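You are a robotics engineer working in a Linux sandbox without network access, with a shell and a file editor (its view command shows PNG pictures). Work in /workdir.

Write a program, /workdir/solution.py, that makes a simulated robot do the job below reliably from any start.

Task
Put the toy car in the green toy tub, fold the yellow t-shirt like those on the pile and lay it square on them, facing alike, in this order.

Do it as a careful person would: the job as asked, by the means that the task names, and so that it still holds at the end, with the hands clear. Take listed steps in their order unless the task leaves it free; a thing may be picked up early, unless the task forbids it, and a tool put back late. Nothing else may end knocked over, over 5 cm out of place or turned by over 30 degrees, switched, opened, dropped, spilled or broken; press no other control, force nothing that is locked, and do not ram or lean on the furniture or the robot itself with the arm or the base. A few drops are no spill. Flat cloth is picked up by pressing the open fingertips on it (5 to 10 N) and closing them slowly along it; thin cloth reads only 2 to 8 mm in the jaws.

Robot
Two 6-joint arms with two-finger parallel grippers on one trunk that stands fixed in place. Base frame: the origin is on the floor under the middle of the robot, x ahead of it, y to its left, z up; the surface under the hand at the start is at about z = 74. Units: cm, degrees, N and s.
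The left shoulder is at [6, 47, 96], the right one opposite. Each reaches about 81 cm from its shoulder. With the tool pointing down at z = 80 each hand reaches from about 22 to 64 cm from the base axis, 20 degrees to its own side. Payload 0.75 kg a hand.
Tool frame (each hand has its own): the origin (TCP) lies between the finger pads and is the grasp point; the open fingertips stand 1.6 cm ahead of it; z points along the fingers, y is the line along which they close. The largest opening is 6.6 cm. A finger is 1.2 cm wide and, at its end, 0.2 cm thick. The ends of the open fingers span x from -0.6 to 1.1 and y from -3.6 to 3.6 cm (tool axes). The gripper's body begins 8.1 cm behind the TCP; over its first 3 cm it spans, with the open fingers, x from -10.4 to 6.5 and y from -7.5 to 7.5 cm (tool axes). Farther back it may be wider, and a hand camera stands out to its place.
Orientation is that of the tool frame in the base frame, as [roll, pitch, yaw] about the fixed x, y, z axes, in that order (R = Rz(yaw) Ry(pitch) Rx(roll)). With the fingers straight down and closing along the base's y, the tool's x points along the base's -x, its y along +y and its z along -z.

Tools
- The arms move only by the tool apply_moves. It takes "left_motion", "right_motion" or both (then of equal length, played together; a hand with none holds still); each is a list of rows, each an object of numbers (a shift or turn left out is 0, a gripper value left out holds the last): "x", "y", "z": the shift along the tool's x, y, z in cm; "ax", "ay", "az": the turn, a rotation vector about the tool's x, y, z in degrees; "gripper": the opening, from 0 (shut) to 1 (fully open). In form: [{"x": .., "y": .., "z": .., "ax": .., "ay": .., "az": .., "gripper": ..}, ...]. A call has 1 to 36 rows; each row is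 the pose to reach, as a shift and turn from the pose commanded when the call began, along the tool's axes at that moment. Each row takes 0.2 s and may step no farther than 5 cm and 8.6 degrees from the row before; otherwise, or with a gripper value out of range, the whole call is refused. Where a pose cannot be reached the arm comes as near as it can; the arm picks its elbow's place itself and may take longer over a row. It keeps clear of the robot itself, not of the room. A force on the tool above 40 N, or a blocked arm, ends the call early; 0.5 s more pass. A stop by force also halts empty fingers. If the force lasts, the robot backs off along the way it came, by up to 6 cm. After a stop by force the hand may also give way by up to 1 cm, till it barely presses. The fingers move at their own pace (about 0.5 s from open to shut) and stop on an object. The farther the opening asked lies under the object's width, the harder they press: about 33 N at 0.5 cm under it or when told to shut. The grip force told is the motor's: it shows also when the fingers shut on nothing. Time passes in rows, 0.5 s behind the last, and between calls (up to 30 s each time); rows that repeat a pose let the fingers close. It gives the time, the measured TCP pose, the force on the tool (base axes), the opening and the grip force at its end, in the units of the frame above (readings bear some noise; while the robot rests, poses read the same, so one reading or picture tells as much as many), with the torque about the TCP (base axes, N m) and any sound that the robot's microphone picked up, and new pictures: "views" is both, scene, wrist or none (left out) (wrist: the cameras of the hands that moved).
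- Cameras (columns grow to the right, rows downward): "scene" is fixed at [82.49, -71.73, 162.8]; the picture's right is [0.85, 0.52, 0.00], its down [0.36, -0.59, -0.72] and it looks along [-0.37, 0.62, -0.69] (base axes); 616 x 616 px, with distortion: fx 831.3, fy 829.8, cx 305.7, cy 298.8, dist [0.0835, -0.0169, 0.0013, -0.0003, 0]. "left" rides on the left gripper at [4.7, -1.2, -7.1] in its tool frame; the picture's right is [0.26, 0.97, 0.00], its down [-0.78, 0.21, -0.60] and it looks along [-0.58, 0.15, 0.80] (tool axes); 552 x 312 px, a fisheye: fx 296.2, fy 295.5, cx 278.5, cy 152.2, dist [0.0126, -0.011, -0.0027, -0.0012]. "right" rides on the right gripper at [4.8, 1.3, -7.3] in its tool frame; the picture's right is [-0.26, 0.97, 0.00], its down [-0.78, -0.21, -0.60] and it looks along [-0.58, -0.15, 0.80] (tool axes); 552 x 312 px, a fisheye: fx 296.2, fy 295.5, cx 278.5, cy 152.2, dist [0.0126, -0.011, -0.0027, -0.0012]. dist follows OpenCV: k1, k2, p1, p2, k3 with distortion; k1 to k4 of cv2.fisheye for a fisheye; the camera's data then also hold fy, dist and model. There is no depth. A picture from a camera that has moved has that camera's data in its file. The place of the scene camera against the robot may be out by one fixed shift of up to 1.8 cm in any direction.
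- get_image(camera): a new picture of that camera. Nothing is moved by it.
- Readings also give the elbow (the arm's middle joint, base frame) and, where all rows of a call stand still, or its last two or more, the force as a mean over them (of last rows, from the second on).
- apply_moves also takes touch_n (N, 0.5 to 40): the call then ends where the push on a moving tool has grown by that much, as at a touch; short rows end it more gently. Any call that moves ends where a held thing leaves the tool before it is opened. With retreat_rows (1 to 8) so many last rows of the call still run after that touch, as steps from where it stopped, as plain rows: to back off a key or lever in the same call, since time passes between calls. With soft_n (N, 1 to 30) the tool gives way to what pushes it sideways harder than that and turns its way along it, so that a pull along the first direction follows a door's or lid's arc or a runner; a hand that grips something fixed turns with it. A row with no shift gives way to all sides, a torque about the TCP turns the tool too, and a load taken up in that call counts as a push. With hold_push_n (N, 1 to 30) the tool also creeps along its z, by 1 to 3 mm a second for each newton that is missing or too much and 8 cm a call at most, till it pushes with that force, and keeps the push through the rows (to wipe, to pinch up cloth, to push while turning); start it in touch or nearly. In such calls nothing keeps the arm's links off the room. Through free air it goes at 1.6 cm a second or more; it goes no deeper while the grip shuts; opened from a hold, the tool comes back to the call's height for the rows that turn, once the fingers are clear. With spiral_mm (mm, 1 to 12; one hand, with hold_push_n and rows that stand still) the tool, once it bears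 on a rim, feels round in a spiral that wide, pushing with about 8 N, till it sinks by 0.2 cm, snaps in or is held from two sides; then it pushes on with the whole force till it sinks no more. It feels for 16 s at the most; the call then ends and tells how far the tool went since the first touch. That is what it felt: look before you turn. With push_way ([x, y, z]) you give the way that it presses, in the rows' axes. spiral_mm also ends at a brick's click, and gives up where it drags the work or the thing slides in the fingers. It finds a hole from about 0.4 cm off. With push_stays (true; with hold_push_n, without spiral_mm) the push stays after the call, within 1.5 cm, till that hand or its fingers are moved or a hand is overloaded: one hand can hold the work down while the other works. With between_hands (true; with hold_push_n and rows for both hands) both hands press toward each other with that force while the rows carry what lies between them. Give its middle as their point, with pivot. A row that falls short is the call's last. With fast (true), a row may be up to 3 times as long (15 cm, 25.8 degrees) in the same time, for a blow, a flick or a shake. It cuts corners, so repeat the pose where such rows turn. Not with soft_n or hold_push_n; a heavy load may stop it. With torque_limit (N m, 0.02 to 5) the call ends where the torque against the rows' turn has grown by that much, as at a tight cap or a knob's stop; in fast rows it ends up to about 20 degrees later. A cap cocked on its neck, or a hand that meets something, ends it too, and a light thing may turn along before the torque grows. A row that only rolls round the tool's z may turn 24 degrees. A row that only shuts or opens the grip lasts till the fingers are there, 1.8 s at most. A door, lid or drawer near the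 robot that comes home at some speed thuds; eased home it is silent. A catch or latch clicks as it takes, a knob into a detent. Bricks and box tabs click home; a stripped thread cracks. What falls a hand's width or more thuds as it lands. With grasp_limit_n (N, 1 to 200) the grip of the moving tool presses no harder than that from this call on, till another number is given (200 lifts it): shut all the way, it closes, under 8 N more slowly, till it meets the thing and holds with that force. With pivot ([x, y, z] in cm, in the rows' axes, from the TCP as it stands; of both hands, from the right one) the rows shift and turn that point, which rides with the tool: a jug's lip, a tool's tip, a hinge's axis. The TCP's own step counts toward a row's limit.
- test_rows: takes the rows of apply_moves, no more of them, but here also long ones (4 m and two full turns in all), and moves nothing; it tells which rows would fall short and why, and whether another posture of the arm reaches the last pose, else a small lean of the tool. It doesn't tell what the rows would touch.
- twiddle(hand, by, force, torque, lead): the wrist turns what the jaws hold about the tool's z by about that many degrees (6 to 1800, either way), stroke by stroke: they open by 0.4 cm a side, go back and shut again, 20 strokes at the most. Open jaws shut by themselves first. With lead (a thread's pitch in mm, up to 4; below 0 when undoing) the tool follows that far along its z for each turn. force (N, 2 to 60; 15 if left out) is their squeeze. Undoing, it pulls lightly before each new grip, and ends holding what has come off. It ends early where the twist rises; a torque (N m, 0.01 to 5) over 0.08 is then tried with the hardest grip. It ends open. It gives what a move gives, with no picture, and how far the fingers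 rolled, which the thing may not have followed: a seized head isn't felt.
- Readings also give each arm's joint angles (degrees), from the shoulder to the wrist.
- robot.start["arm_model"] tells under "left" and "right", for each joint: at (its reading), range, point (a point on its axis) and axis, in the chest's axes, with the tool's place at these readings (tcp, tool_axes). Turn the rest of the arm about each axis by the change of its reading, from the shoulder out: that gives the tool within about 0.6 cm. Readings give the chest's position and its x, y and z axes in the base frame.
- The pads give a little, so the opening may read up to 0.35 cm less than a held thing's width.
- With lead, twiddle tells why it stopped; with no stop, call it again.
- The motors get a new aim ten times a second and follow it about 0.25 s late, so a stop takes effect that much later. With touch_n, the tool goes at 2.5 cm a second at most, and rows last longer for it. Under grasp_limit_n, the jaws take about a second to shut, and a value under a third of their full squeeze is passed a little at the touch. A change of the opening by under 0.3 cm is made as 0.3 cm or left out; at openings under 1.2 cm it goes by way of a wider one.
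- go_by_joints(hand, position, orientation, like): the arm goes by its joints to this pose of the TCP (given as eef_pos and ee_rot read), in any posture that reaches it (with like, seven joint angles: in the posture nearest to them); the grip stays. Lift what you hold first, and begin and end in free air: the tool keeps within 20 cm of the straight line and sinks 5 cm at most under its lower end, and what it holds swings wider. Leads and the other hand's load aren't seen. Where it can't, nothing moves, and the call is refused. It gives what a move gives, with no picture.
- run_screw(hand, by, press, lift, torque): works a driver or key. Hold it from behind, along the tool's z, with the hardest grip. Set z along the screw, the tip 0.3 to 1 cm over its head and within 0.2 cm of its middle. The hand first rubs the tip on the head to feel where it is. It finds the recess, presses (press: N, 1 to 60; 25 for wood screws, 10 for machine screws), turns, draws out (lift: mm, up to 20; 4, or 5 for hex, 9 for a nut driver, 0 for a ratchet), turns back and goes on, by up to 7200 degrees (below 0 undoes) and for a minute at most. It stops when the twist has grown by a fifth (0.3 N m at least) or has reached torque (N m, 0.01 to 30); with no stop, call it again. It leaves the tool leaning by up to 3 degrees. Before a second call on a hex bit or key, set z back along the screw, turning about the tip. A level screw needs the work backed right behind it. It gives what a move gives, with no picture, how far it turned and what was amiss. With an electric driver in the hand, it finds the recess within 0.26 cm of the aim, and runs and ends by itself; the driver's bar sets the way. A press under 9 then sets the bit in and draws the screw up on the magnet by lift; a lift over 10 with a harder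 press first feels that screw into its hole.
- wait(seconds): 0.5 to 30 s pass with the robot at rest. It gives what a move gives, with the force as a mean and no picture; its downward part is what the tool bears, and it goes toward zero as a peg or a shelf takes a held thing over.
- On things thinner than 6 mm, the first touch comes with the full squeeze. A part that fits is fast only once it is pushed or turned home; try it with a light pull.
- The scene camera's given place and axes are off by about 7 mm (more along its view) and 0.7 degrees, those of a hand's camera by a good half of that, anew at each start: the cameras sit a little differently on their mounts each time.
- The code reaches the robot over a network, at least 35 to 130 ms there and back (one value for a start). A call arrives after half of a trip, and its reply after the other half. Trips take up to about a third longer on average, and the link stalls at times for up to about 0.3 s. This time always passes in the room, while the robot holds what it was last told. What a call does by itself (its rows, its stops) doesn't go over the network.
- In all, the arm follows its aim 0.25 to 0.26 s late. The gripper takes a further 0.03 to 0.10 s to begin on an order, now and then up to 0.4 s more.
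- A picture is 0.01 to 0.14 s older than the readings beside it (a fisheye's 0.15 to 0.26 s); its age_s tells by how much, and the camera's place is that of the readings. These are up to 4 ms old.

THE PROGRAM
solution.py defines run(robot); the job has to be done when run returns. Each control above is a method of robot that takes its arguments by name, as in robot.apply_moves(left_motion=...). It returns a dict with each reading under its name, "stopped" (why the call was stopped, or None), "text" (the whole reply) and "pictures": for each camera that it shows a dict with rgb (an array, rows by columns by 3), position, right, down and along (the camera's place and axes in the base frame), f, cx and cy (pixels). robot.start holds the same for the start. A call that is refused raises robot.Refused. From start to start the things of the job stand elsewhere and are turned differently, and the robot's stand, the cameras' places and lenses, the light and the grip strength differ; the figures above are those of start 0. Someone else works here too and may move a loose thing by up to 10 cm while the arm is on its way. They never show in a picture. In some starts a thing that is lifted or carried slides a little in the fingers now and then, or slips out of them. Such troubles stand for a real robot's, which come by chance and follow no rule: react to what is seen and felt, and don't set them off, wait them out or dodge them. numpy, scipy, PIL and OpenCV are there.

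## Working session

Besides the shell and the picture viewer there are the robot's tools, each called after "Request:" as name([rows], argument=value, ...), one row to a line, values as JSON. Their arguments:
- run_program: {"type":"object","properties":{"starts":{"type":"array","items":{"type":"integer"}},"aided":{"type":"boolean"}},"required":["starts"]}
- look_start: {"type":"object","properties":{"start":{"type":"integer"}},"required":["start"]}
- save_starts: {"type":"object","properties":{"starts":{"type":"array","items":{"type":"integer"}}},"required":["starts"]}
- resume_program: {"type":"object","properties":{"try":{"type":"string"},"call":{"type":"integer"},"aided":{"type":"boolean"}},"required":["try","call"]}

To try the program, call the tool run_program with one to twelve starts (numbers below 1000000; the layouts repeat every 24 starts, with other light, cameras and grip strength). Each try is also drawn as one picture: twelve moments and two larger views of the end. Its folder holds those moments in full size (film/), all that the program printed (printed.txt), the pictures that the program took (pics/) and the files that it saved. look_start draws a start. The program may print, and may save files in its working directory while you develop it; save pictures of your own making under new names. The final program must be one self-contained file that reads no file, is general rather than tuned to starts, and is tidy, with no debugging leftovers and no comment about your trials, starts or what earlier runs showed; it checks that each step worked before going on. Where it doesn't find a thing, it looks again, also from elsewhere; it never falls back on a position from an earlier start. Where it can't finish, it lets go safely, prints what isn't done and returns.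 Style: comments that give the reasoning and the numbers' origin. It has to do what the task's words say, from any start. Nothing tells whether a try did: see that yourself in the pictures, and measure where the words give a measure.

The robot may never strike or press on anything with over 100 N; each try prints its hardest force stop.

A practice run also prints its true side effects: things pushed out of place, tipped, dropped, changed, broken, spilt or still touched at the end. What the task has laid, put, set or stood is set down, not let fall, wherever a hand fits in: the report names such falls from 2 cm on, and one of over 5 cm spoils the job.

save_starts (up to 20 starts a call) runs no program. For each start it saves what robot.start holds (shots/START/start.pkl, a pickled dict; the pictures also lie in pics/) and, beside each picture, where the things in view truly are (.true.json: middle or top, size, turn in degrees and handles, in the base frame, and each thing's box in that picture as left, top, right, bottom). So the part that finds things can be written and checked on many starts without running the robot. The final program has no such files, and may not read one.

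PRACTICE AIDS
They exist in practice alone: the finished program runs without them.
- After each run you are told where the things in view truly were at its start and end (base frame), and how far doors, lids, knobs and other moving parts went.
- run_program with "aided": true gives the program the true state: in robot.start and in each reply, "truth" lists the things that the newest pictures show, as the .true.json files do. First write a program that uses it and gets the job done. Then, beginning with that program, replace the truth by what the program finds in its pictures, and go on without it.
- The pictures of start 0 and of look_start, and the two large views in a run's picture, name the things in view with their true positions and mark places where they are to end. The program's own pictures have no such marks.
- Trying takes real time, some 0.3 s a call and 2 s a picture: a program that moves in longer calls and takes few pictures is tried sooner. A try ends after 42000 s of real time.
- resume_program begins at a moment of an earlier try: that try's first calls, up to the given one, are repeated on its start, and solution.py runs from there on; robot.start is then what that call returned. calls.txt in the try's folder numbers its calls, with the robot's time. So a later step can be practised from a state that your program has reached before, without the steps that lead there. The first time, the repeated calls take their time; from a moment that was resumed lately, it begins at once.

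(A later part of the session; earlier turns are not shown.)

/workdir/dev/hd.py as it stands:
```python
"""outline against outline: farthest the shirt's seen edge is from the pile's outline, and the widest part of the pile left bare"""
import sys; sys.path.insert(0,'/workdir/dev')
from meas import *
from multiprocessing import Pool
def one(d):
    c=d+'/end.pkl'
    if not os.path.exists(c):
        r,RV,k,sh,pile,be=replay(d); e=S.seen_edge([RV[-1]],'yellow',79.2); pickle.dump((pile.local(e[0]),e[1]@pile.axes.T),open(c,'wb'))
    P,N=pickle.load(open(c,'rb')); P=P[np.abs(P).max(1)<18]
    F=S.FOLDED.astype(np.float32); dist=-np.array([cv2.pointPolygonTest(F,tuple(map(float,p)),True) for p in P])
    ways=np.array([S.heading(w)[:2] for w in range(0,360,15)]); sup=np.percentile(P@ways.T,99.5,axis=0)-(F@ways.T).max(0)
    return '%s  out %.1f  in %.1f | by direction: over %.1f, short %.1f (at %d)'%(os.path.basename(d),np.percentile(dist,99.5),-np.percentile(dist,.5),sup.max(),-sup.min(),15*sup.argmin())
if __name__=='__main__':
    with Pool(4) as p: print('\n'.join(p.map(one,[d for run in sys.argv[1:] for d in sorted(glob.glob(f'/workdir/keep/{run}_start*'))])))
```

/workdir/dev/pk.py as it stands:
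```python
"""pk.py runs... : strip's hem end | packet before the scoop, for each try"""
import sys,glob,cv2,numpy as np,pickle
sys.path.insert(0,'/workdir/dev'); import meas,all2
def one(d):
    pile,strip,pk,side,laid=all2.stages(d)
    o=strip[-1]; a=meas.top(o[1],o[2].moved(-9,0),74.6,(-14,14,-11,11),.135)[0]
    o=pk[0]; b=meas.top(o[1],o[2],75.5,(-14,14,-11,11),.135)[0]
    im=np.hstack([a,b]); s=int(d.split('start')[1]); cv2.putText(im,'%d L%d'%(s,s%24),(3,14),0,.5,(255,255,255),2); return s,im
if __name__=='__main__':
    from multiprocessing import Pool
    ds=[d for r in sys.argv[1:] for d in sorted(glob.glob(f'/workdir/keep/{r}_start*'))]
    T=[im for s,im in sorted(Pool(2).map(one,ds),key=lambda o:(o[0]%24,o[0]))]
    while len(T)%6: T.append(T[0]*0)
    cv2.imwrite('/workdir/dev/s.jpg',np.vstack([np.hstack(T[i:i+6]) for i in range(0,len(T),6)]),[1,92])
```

Request:
run_program(starts=[444,445,446,447,448,449,450,451,452,453,454,455])

```text
start 444: the program ran to its end; ended at 287 s after 152 calls; force stops 0; side effects: none; picture: runs/103_start444/film.png
truly, at the start (base frame, cm): toy car middle [36.8, 17.9, 76.2], turned -102.0 degrees; toy tub top [49.9, 28.8, 74.4], turned -71.0 degrees; yellow t-shirt middle [48.1, -13.9, 74.2], its own corners (two of the hem, then the upper outer ends) [[27.2, -33.3, 74.2], [23.1, -0.2, 74.2], [56.4, 12.5, 74.3], [62.6, -37.6, 74.3]], the middle of its top edge [68.2, -11.5, 74.2], 100% lying open; green toy tub middle [49.9, 28.8, 76.2], turned -71.0 degrees
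truly, at the end (base frame, cm): toy car middle [50.0, 28.7, 76.6], turned -72.0 degrees; toy tub top [49.9, 28.8, 74.4], turned -71.0 degrees; yellow t-shirt middle [38.8, -51.2, 79.7], its own corners (two of the hem, then the upper outer ends) [[47.4, -51.7, 78.9], [45.5, -55.0, 78.6], [45.1, -47.8, 79.4], [43.4, -57.3, 80.3]], the middle of its top edge [49.6, -55.8, 78.8], 25% lying open; folded blue t-shirt middle [40.0, -51.6, 77.1], turned -111.0 degrees; folded red t-shirt middle [40.9, -51.2, 75.0], turned -114.0 degrees; green toy tub middle [49.9, 28.8, 76.2], turned -71.0 degrees
Not done: laying the folded shirt square on the pile (it is folded to 23.3 x 18.3 cm and lies within 2.6 cm of the pile's edges)

start 445: the program ran to its end; ended at 293 s after 156 calls; force stops 0; side effects: none; picture: runs/103_start445/film.png
truly, at the start (base frame, cm): toy car middle [36.4, 13.4, 76.2], turned 7.0 degrees; toy tub top [49.7, 11.8, 74.4], turned -99.0 degrees; yellow t-shirt middle [48.1, -23.9, 74.2], its own corners (two of the hem, then the upper outer ends) [[27.2, -43.3, 74.2], [23.1, -10.2, 74.2], [56.4, 2.5, 74.3], [62.6, -47.6, 74.3]], the middle of its top edge [68.2, -21.5, 74.2], 100% lying open; green toy tub middle [49.7, 11.8, 76.2], turned -99.0 degrees
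truly, at the end (base frame, cm): toy car middle [49.6, 11.8, 76.6], turned 81.0 degrees; toy tub top [49.7, 11.8, 74.4], turned -99.0 degrees; yellow t-shirt middle [41.0, -63.2, 79.6], its own corners (two of the hem, then the upper outer ends) [[50.2, -60.3, 78.6], [50.1, -63.2, 78.9], [44.7, -56.4, 80.0], [47.2, -66.7, 79.8]], the middle of its top edge [51.6, -60.5, 78.7], 25% lying open; folded blue t-shirt middle [41.8, -63.9, 77.1], turned -75.0 degrees; folded red t-shirt middle [42.8, -62.7, 75.0], turned -78.0 degrees; green toy tub middle [49.7, 11.8, 76.2], turned -99.0 degrees
The shirt is folded to 21.9 x 18.1 cm and lies within 1.6 cm of the pile's edges.

start 446: the program ran to its end; ended at 331 s after 166 calls; force stops 0; side effects: none; picture: runs/103_start446/film.png
truly, at the start (base frame, cm): toy car middle [33.0, 9.9, 76.2], turned 150.0 degrees; toy tub top [46.3, 10.5, 74.4], turned -102.0 degrees; yellow t-shirt middle [58.0, -24.0, 74.2], its own corners (two of the hem, then the upper outer ends) [[36.9, -43.2, 74.2], [33.1, -10.2, 74.2], [66.5, 2.4, 74.3], [72.3, -47.8, 74.3]], the middle of its top edge [78.2, -21.7, 74.2], 100% lying open; green toy tub middle [46.3, 10.5, 76.2], turned -102.0 degrees; folded blue t-shirt middle [50.6, -61.8, 77.1], turned -78.0 degrees
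truly, at the end (base frame, cm): toy car middle [46.1, 10.3, 76.6], turned 78.0 degrees; toy tub top [46.3, 10.5, 74.4], turned -102.0 degrees; yellow t-shirt middle [49.8, -60.9, 79.6], its own corners (two of the hem, then the upper outer ends) [[58.0, -56.6, 78.9], [57.6, -61.9, 78.3], [52.6, -54.8, 79.7], [56.5, -61.6, 80.5]], the middle of its top edge [59.9, -59.0, 78.4], 26% lying open; folded blue t-shirt middle [50.6, -61.8, 77.1], turned -78.0 degrees; green toy tub middle [46.3, 10.5, 76.2], turned -102.0 degrees; folded red t-shirt middle [51.7, -60.6, 75.0], turned -80.0 degrees
Not done: laying the folded shirt square on the pile (it is folded to 22.5 x 18.9 cm and lies within 2.8 cm of the pile's edges)

start 447: the program ran to its end; ended at 303 s after 159 calls; force stops 0; side effects: none; picture: runs/103_start447/film.png
truly, at the start (base frame, cm): toy car middle [33.0, 16.3, 76.2], turned 123.0 degrees; toy tub top [46.3, 15.8, 74.4], turned -114.0 degrees; yellow t-shirt middle [53.1, -18.9, 74.2], its own corners (two of the hem, then the upper outer ends) [[32.2, -38.3, 74.2], [28.1, -5.2, 74.2], [61.4, 7.6, 74.3], [67.6, -42.5, 74.3]], the middle of its top edge [73.2, -16.4, 74.2], 100% lying open; green toy tub middle [46.3, 15.8, 76.2], turned -114.0 degrees
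truly, at the end (base frame, cm): toy car middle [46.3, 15.1, 76.6], turned -114.0 degrees; toy tub top [46.3, 15.8, 74.4], turned -114.0 degrees; yellow t-shirt middle [42.4, -60.2, 79.6], its own corners (two of the hem, then the upper outer ends) [[50.5, -59.2, 78.4], [50.8, -63.1, 78.5], [45.9, -54.1, 79.1], [48.6, -64.1, 80.1]], the middle of its top edge [52.7, -59.0, 78.4], 24% lying open; folded blue t-shirt middle [43.3, -59.8, 77.1], turned -87.0 degrees; folded red t-shirt middle [44.5, -59.2, 75.0], turned -89.0 degrees; green toy tub middle [46.3, 15.8, 76.2], turned -114.0 degrees
The shirt is folded to 21.8 x 17.8 cm and lies within 1.0 cm of the pile's edges.

start 448: the program ran to its end; ended at 363 s after 192 calls; force stops 1, the hardest at 55 N; side effects: none; picture: runs/103_start448/film.png
truly, at the start (base frame, cm): toy car middle [36.5, 7.2, 76.2], turned 20.0 degrees; toy tub top [56.4, 10.5, 74.4], turned -89.0 degrees; yellow t-shirt middle [48.1, -28.9, 74.2], its own corners (two of the hem, then the upper outer ends) [[27.2, -48.3, 74.2], [23.1, -15.2, 74.2], [56.4, -2.5, 74.3], [62.6, -52.6, 74.3]], the middle of its top edge [68.2, -26.5, 74.2], 100% lying open; folded blue t-shirt middle [41.4, -64.3, 77.1], turned -95.0 degrees; green toy tub middle [56.4, 10.5, 76.2], turned -89.0 degrees; folded red t-shirt middle [42.4, -64.5, 75.0], turned -98.0 degrees
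truly, at the end (base frame, cm): toy car middle [56.5, 10.0, 76.6], turned 91.0 degrees; toy tub top [56.4, 10.5, 74.4], turned -89.0 degrees; yellow t-shirt middle [40.4, -64.6, 79.7], its own corners (two of the hem, then the upper outer ends) [[48.9, -64.1, 78.3], [42.6, -64.7, 79.7], [45.6, -58.9, 80.2], [46.4, -69.9, 79.5]], the middle of its top edge [51.5, -65.1, 78.6], 26% lying open; folded blue t-shirt middle [41.4, -64.3, 77.1], turned -95.0 degrees; folded red t-shirt middle [42.4, -64.5, 75.0], turned -98.0 degrees; green toy tub middle [56.4, 10.5, 76.2], turned -89.0 degrees
The shirt is folded to 22.6 x 18.0 cm and lies within 1.1 cm of the pile's edges.

start 449: the program ran to its end; ended at 299 s after 159 calls; force stops 0; side effects: none; picture: runs/103_start449/film.png
truly, at the start (base frame, cm): toy car middle [36.5, 15.7, 76.2], turned 119.0 degrees; toy tub top [49.0, 10.8, 74.4], turned -87.0 degrees; yellow t-shirt middle [55.7, -24.0, 74.2], its own corners (two of the hem, then the upper outer ends) [[36.0, -44.6, 74.2], [29.9, -11.9, 74.2], [62.3, 2.9, 74.3], [71.7, -46.7, 74.3]], the middle of its top edge [75.6, -20.2, 74.2], 100% lying open; green toy tub middle [49.0, 10.8, 76.2], turned -87.0 degrees
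truly, at the end (base frame, cm): toy car middle [49.0, 10.3, 76.6], turned 93.0 degrees; toy tub top [49.0, 10.8, 74.4], turned -87.0 degrees; yellow t-shirt middle [51.8, -63.9, 79.7], its own corners (two of the hem, then the upper outer ends) [[61.0, -59.0, 78.3], [60.9, -65.2, 79.0], [54.9, -58.2, 79.3], [56.8, -67.8, 80.5]], the middle of its top edge [62.5, -62.8, 78.6], 25% lying open; green toy tub middle [49.0, 10.8, 76.2], turned -87.0 degrees; folded blue t-shirt middle [52.7, -63.4, 77.1], turned -83.0 degrees; folded red t-shirt middle [53.9, -62.5, 75.0], turned -86.0 degrees
The shirt is folded to 21.4 x 18.4 cm and lies within 1.0 cm of the pile's edges.

start 450: the program ran to its end; ended at 302 s after 156 calls; force stops 0; side effects: none; picture: runs/103_start450/film.png
truly, at the start (base frame, cm): toy car middle [37.7, 12.3, 76.2], turned -46.0 degrees; toy tub top [61.2, 23.3, 74.4], turned -62.0 degrees; yellow t-shirt middle [53.1, -18.9, 74.2], its own corners (two of the hem, then the upper outer ends) [[32.2, -38.3, 74.2], [28.1, -5.2, 74.2], [61.4, 7.6, 74.3], [67.6, -42.5, 74.3]], the middle of its top edge [73.2, -16.4, 74.2], 100% lying open; green toy tub middle [61.2, 23.3, 76.2], turned -62.0 degrees
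truly, at the end (base frame, cm): toy car middle [61.1, 22.9, 76.6], turned 117.0 degrees; toy tub top [61.2, 23.3, 74.4], turned -62.0 degrees; yellow t-shirt middle [41.9, -60.3, 79.7], its own corners (two of the hem, then the upper outer ends) [[50.7, -57.7, 79.2], [50.3, -61.2, 78.4], [45.4, -54.2, 79.5], [48.2, -63.6, 80.9]], the middle of its top edge [51.5, -59.3, 78.6], 24% lying open; folded blue t-shirt middle [42.4, -60.2, 77.1], turned -77.0 degrees; folded red t-shirt middle [43.4, -58.9, 75.0], turned -79.0 degrees; green toy tub middle [61.2, 23.3, 76.2], turned -62.0 degrees
The shirt is folded to 20.8 x 17.9 cm and lies within 1.1 cm of the pile's edges.

start 451: the program ran to its end; ended at 300 s after 156 calls; force stops 0; side effects: none; picture: runs/103_start451/film.png
truly, at the start (base frame, cm): toy car middle [33.2, 13.9, 76.2], turned 155.0 degrees; toy tub top [56.4, 13.8, 74.4], turned -86.0 degrees; yellow t-shirt middle [54.5, -22.8, 74.2], its own corners (two of the hem, then the upper outer ends) [[33.4, -42.0, 74.2], [29.6, -8.9, 74.2], [63.1, 3.5, 74.3], [68.7, -46.6, 74.3]], the middle of its top edge [74.7, -20.6, 74.2], 100% lying open; green toy tub middle [56.4, 13.8, 76.2], turned -86.0 degrees; folded blue t-shirt middle [45.2, -66.8, 77.1], turned -104.0 degrees; folded red t-shirt middle [46.2, -66.8, 75.0], turned -106.0 degrees
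truly, at the end (base frame, cm): toy car middle [55.9, 13.7, 76.6], turned 94.0 degrees; toy tub top [56.4, 13.8, 74.4], turned -86.0 degrees; yellow t-shirt middle [45.0, -65.9, 79.8], its own corners (two of the hem, then the upper outer ends) [[54.5, -65.5, 79.5], [53.0, -68.7, 79.8], [51.3, -63.4, 80.0], [49.4, -70.6, 80.8]], the middle of its top edge [54.7, -69.8, 78.9], 24% lying open; folded blue t-shirt middle [45.2, -66.8, 77.1], turned -104.0 degrees; folded red t-shirt middle [46.2, -66.8, 75.0], turned -106.0 degrees; green toy tub middle [56.4, 13.8, 76.2], turned -86.0 degrees
The shirt is folded to 21.2 x 17.4 cm and lies within 1.6 cm of the pile's edges.

start 452: the program ran to its end; ended at 360 s after 211 calls; force stops 0; side effects: none; picture: runs/103_start452/film.png
truly, at the start (base frame, cm): toy car middle [41.7, 21.5, 76.2], turned -153.0 degrees; toy tub top [59.2, 24.4, 74.4], turned -94.0 degrees; yellow t-shirt middle [58.1, -18.9, 74.2], its own corners (two of the hem, then the upper outer ends) [[37.2, -38.3, 74.2], [33.1, -5.2, 74.2], [66.4, 7.5, 74.3], [72.6, -42.6, 74.3]], the middle of its top edge [78.2, -16.5, 74.2], 100% lying open; green toy tub middle [59.2, 24.4, 76.2], turned -94.0 degrees
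truly, at the end (base frame, cm): toy car middle [57.9, 24.8, 76.6], turned -93.0 degrees; toy tub top [59.2, 24.4, 74.4], turned -94.0 degrees; yellow t-shirt middle [48.2, -54.0, 79.7], its own corners (two of the hem, then the upper outer ends) [[56.2, -49.9, 79.2], [55.8, -54.0, 80.1], [53.1, -50.4, 79.0], [54.5, -56.7, 80.3]], the middle of its top edge [59.3, -54.3, 78.3], 26% lying open; folded blue t-shirt middle [48.7, -54.6, 77.1], turned -88.0 degrees; folded red t-shirt middle [49.8, -54.1, 75.0], turned -91.0 degrees; green toy tub middle [59.2, 24.4, 76.2], turned -94.0 degrees
The shirt is folded to 21.6 x 18.2 cm and lies within 1.9 cm of the pile's edges.

start 453: the program ran to its end; ended at 336 s after 170 calls; force stops 0; side effects: none; picture: runs/103_start453/film.png
truly, at the start (base frame, cm): toy car middle [33.4, 9.0, 76.2], turned 15.0 degrees; toy tub top [48.9, 27.4, 74.4], turned -120.0 degrees; yellow t-shirt middle [48.1, -13.9, 74.2], its own corners (two of the hem, then the upper outer ends) [[27.2, -33.3, 74.2], [23.1, -0.2, 74.2], [56.4, 12.5, 74.3], [62.6, -37.6, 74.3]], the middle of its top edge [68.2, -11.5, 74.2], 100% lying open; green toy tub middle [48.9, 27.4, 76.2], turned -120.0 degrees
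truly, at the end (base frame, cm): toy car middle [49.0, 27.2, 76.6], turned 60.0 degrees; toy tub top [48.9, 27.4, 74.4], turned -120.0 degrees; yellow t-shirt middle [41.9, -54.7, 79.5], its own corners (two of the hem, then the upper outer ends) [[48.6, -49.3, 79.1], [49.3, -52.4, 79.1], [45.1, -48.4, 79.7], [49.0, -53.9, 80.1]], the middle of its top edge [52.7, -51.8, 78.7], 27% lying open; folded blue t-shirt middle [42.4, -55.0, 77.1], turned -71.0 degrees; green toy tub middle [48.9, 27.4, 76.2], turned -120.0 degrees; folded red t-shirt middle [43.3, -54.0, 75.0], turned -74.0 degrees
The shirt is folded to 22.3 x 18.6 cm and lies within 1.6 cm of the pile's edges.

start 454: the program ran to its end; ended at 305 s after 160 calls; force stops 0; side effects: none; picture: runs/103_start454/film.png
truly, at the start (base frame, cm): toy car middle [35.0, 0.7, 76.2], turned -21.0 degrees; toy tub top [57.2, 11.8, 74.4], turned -91.0 degrees; yellow t-shirt middle [53.1, -23.9, 74.2], its own corners (two of the hem, then the upper outer ends) [[32.2, -43.3, 74.2], [28.1, -10.2, 74.2], [61.4, 2.5, 74.3], [67.6, -47.6, 74.3]], the middle of its top edge [73.2, -21.5, 74.2], 100% lying open; green toy tub middle [57.2, 11.8, 76.2], turned -91.0 degrees
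truly, at the end (base frame, cm): toy car middle [57.0, 11.9, 76.6], turned -87.0 degrees; toy tub top [57.2, 11.8, 74.4], turned -91.0 degrees; yellow t-shirt middle [49.0, -68.9, 79.7], its own corners (two of the hem, then the upper outer ends) [[56.9, -63.9, 79.0], [57.7, -67.0, 79.0], [52.6, -62.8, 79.7], [55.4, -72.3, 80.6]], the middle of its top edge [59.9, -66.7, 78.7], 24% lying open; folded blue t-shirt middle [49.7, -69.2, 77.1], turned -77.0 degrees; green toy tub middle [57.2, 11.8, 76.2], turned -91.0 degrees; folded red t-shirt middle [50.7, -67.9, 75.0], turned -79.0 degrees; fan capacitor middle [35.4, 75.5, 74.9], turned -84.0 degrees
The shirt is folded to 22.0 x 17.6 cm and lies within 1.6 cm of the pile's edges.

start 455: the program ran to its end; ended at 324 s after 173 calls; force stops 0; side effects: none; picture: runs/103_start455/film.png
truly, at the start (base frame, cm): toy car middle [34.0, 2.9, 76.2], turned 119.0 degrees; toy tub top [49.0, 14.5, 74.4], turned -65.0 degrees; yellow t-shirt middle [47.6, -24.0, 74.2], its own corners (two of the hem, then the upper outer ends) [[27.6, -44.3, 74.2], [22.0, -11.5, 74.2], [54.6, 2.8, 74.3], [63.2, -46.9, 74.3]], the middle of its top edge [67.6, -20.5, 74.2], 100% lying open; green toy tub middle [49.0, 14.5, 76.2], turned -65.0 degrees
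truly, at the end (base frame, cm): toy car middle [49.5, 13.9, 76.6], turned -64.0 degrees; toy tub top [49.0, 14.5, 74.4], turned -65.0 degrees; yellow t-shirt middle [41.5, -67.7, 79.6], its own corners (two of the hem, then the upper outer ends) [[50.7, -66.3, 79.0], [49.9, -70.8, 78.9], [48.0, -65.5, 79.4], [43.7, -74.2, 80.2]], the middle of its top edge [51.9, -71.8, 78.3], 25% lying open; green toy tub middle [49.0, 14.5, 76.2], turned -65.0 degrees; folded blue t-shirt middle [42.2, -67.8, 77.1], turned -111.0 degrees; folded red t-shirt middle [43.1, -67.5, 75.0], turned -113.0 degrees
The shirt is folded to 22.7 x 17.5 cm and lies within 1.2 cm of the pile's edges.
```

```bash
cd /workdir && cmp solution.py dev/final_102.py && echo same; for d in runs/103_*; do [ -d keep/$(basename $d) ] || cp -r $d/pics keep/$(basename $d); done; export OMP_NUM_THREADS=1; python3 dev/hd.py 103; python3 dev/old.py 103; python3 dev/pk.py 103; cp dev/s.jpg dev/s1.jpg; python3 dev/all2.py 444 446 448; cp dev/s.jpg dev/s2.jpg; python3 dev/meas.py 103; ls runs/103_start448
```

```text
same
103_start444  out 1.1  in 2.8 | by direction: over 1.1, short 2.6 (at 315)
103_start445  out 1.6  in 1.6 | by direction: over 1.6, short 1.3 (at 255)
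103_start446  out 3.0  in 1.4 | by direction: over 2.8, short 1.3 (at 255)
103_start447  out 1.2  in 1.3 | by direction: over 1.0, short 0.8 (at 105)
103_start448  out 1.3  in 0.7 | by direction: over 1.1, short 0.5 (at 105)
103_start449  out 1.2  in 0.9 | by direction: over 1.0, short 0.8 (at 135)
103_start450  out 1.3  in 1.9 | by direction: over 1.1, short 1.1 (at 165)
103_start451  out 1.8  in 1.9 | by direction: over 1.6, short 1.6 (at 255)
103_start452  out 2.0  in 0.9 | by direction: over 1.9, short 0.6 (at 180)
103_start453  out 1.6  in 0.8 | by direction: over 1.6, short 0.5 (at 180)
103_start454  out 1.8  in 2.0 | by direction: over 1.6, short 1.2 (at 255)
103_start455  out 1.4  in 0.9 | by direction: over 1.2, short 0.6 (at 90)
444 1.7 | 445 1.3 | 446 1.6 | 447 0.7 | 448 0.8 | 449 0.8 | 450 2.0 | 451 1.6 | 452 0.7 | 453 1.1 | 454 0.9 | 455 1.0 | 
444 box 23.3 x 18.3 turn 3.0 mid [ 0.5 -0.3] a -11.6 12.0 left [7.5 8.  8.4 9.  9.1] right [9.  8.9 9.1 9.3 6.6] looks 4
445 box 21.9 x 18.1 turn -2.5 mid [0.3 0.7] a -10.6 11.6 left [9.7 9.6 9.5 9.5 9.4] right [6.9 7.3 7.9 8.5 8.5] looks 4
446 box 22.5 x 18.9 turn -2.5 mid [0.8 0.4] a -10.7 12.5 left [9.6 9.6 9.6 9.6 9.5] right [7.1 7.9 8.5 9.2 8.9] looks 5
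447 box 21.8 x 17.8 turn 1.0 mid [ 0.5 -0.5] a -10.5 11.4 left [7.5 7.7 7.9 8.5 8.5] right [8.9 8.5 8.7 9.2 9. ] looks 4
448 box 22.6 x 18.0 turn 1.0 mid [ 0.2 -0.2] a -11.1 11.5 left [7.8 7.9 8.2 8.5 8.8] right [8.5 8.8 9.2 9.  8.9] looks 4
449 box 21.4 x 18.4 turn -1.0 mid [ 0.1 -0.4] a -10.8 10.8 left [7.9 8.1 8.2 8.5 8.6] right [8.4 8.9 9.5 9.6 9.5] looks 5
450 box 20.8 x 17.9 turn -6.5 mid [0.5 0. ] a -10.6 11.4 left [8.9 8.9 8.4 8.4 8.1] right [7.8 8.2 8.8 9.4 9. ] looks 4
451 box 21.2 x 17.4 turn -4.0 mid [0.7 0.6] a -10.1 11.6 left [9.6 9.6 9.3 9.1 8.8] right [6.7 7.1 7.6 8.3 8. ] looks 4
452 box 21.6 x 18.2 turn 0.5 mid [0.6 0.3] a -10.3 11.6 left [9.1 9.3 9.3 9.4 9.4] right [8.2 8.3 8.4 8.6 8.7] looks 6
453 box 22.3 x 18.6 turn 0.0 mid [0.8 0.2] a -10.4 12.0 left [9.  9.1 9.3 9.4 9.4] right [8.4 8.5 8.6 9.1 9. ] looks 4
454 box 22.0 x 17.6 turn 0.0 mid [0.8 0.2] a -10.3 11.8 left [8.8 8.7 8.6 8.9 8.8] right [7.2 7.6 8.2 8.6 8.1] looks 4
455 box 22.7 x 17.5 turn 1.0 mid [ 0.4 -0.5] a -11.1 11.7 left [7.6 7.9 8.2 8.2 8.3] right [8.5 8.6 8.9 9.1 9. ] looks 4
calls.txt
film
film.png
pics
printed.txt
solution.py
```

View /workdir/dev/s.jpg

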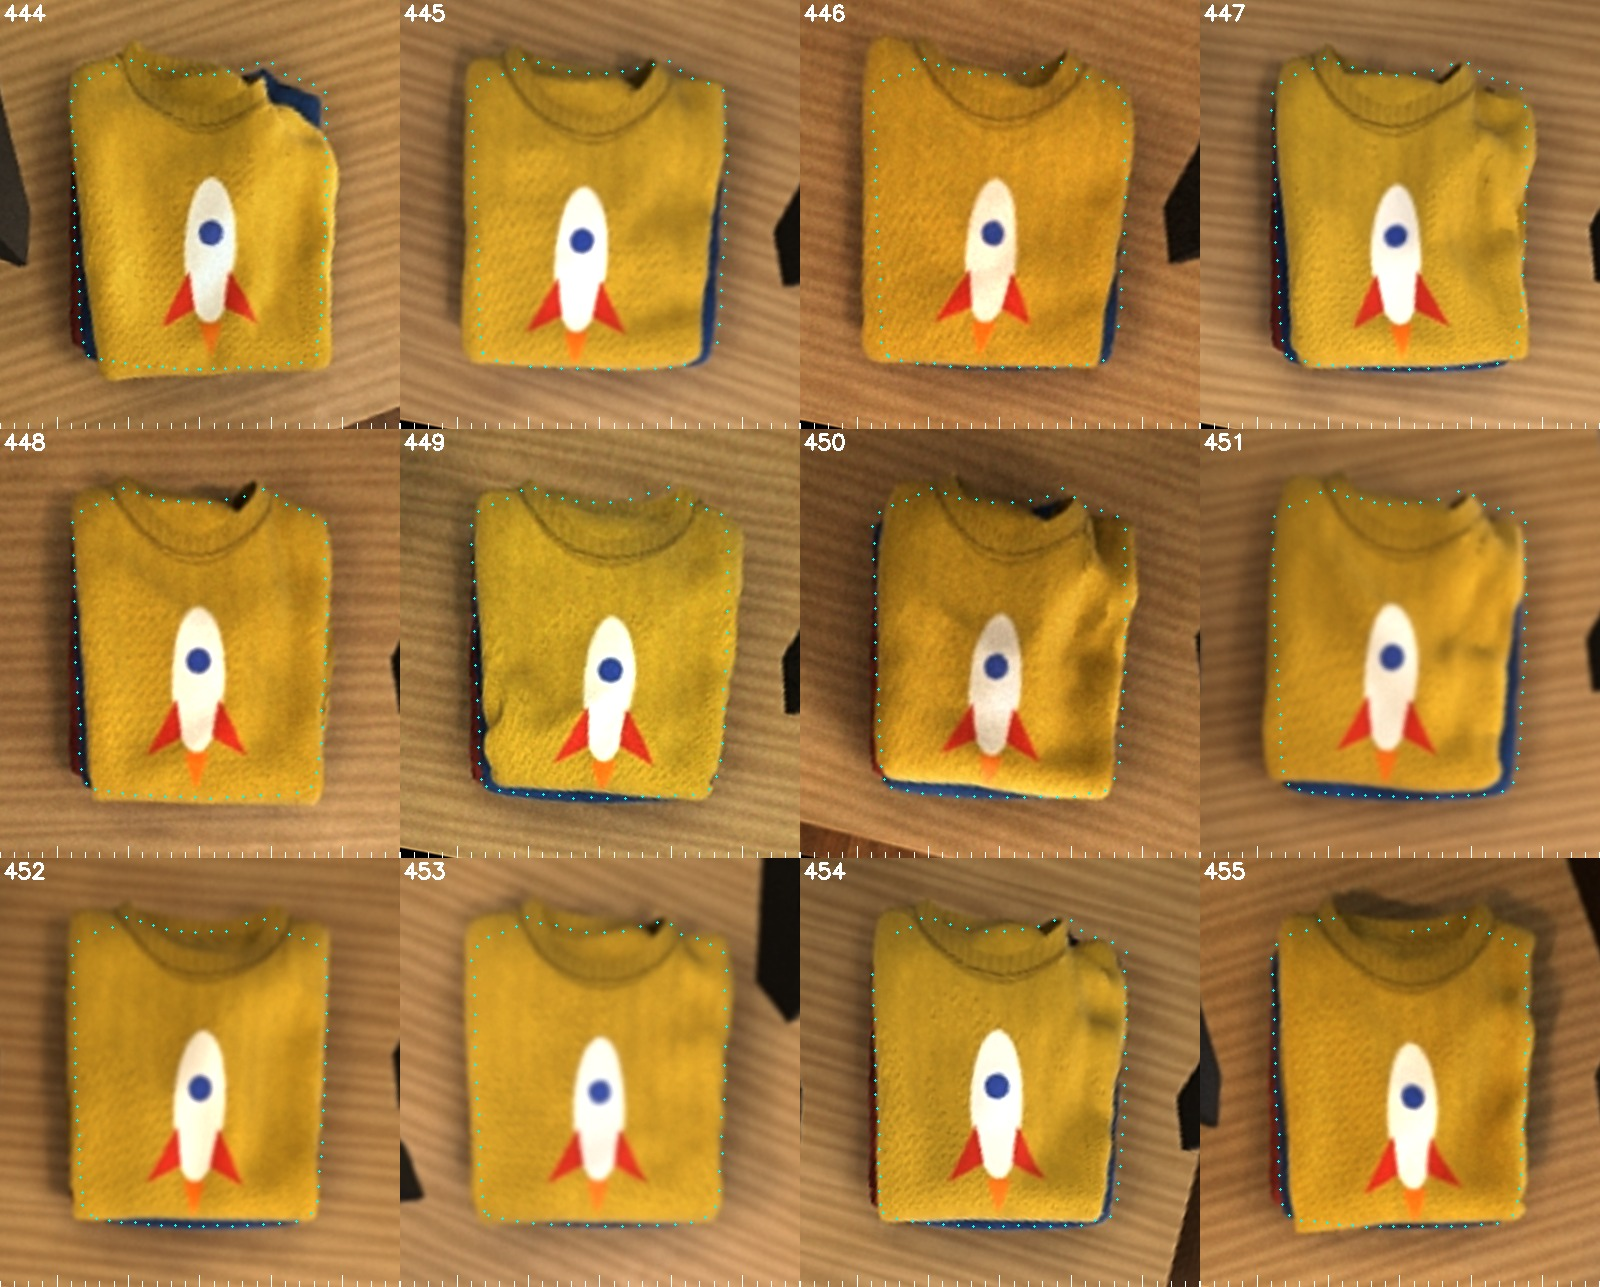

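View /workdir/dev/s1.jpg

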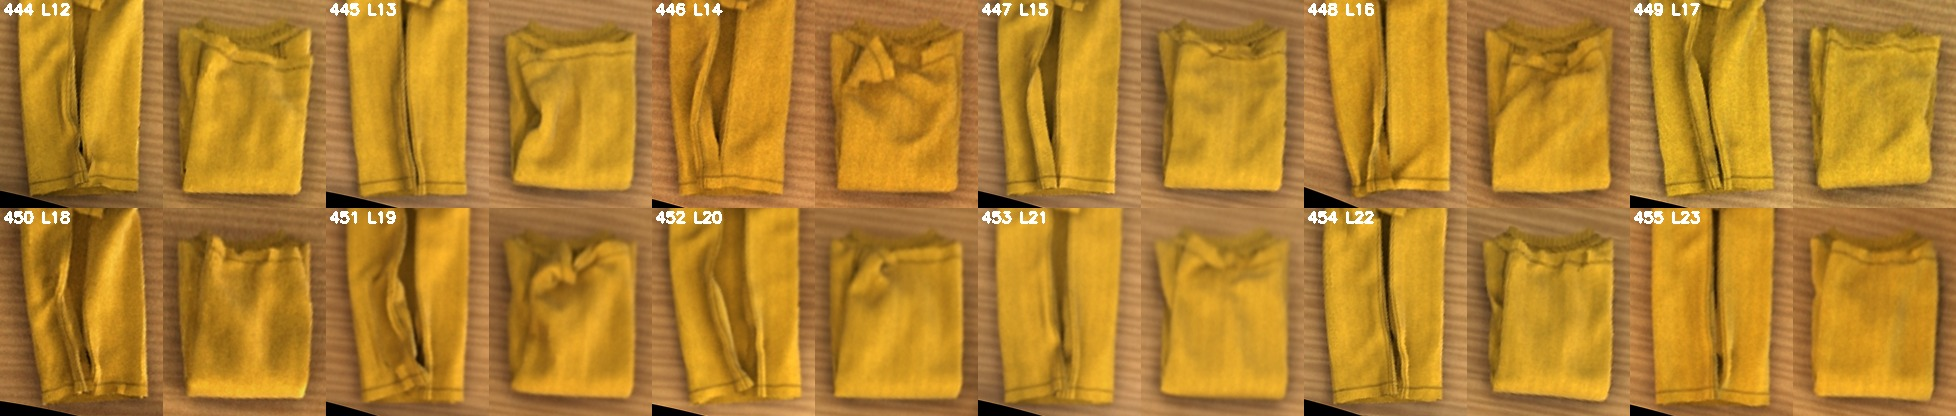

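View /workdir/dev/s2.jpg

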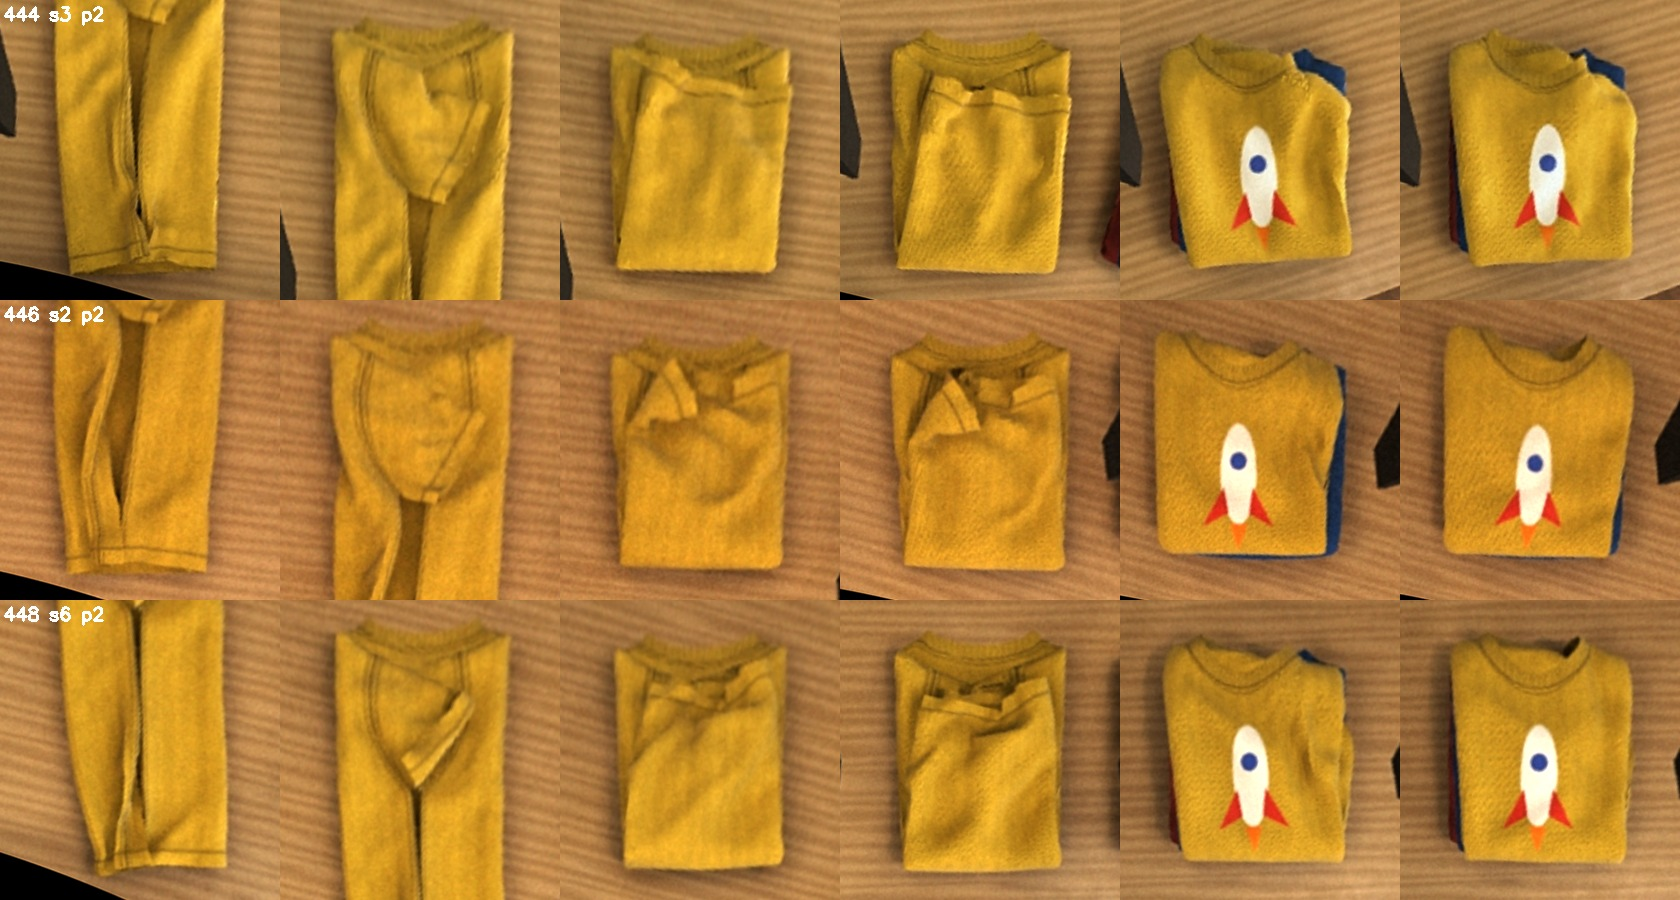

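```bash
cd /workdir; cmp solution.py dev/final_102.py && echo same; ls runs/103_start448 | head -30; cat runs/103_start448/printed.txt; grep -n -i -E "stop|force" runs/103_start448/calls.txt | head -40; wc -l runs/103_start448/calls.txt
```

```text
same
calls.txt
film
film.png
pics
printed.txt
solution.py
The shirt is folded to 22.6 x 18.0 cm and lies within 1.1 cm of the pile's edges.
192 runs/103_start448/calls.txt
```

```bash
cd /workdir; wc solution.py; ls dev/src
```

```text
 1323  9175 70172 solution.py
a_geometry.py
b_arm.py
c_vision.py
d_car.py
e_shirt.py
f_run.py
z_dev.py
```

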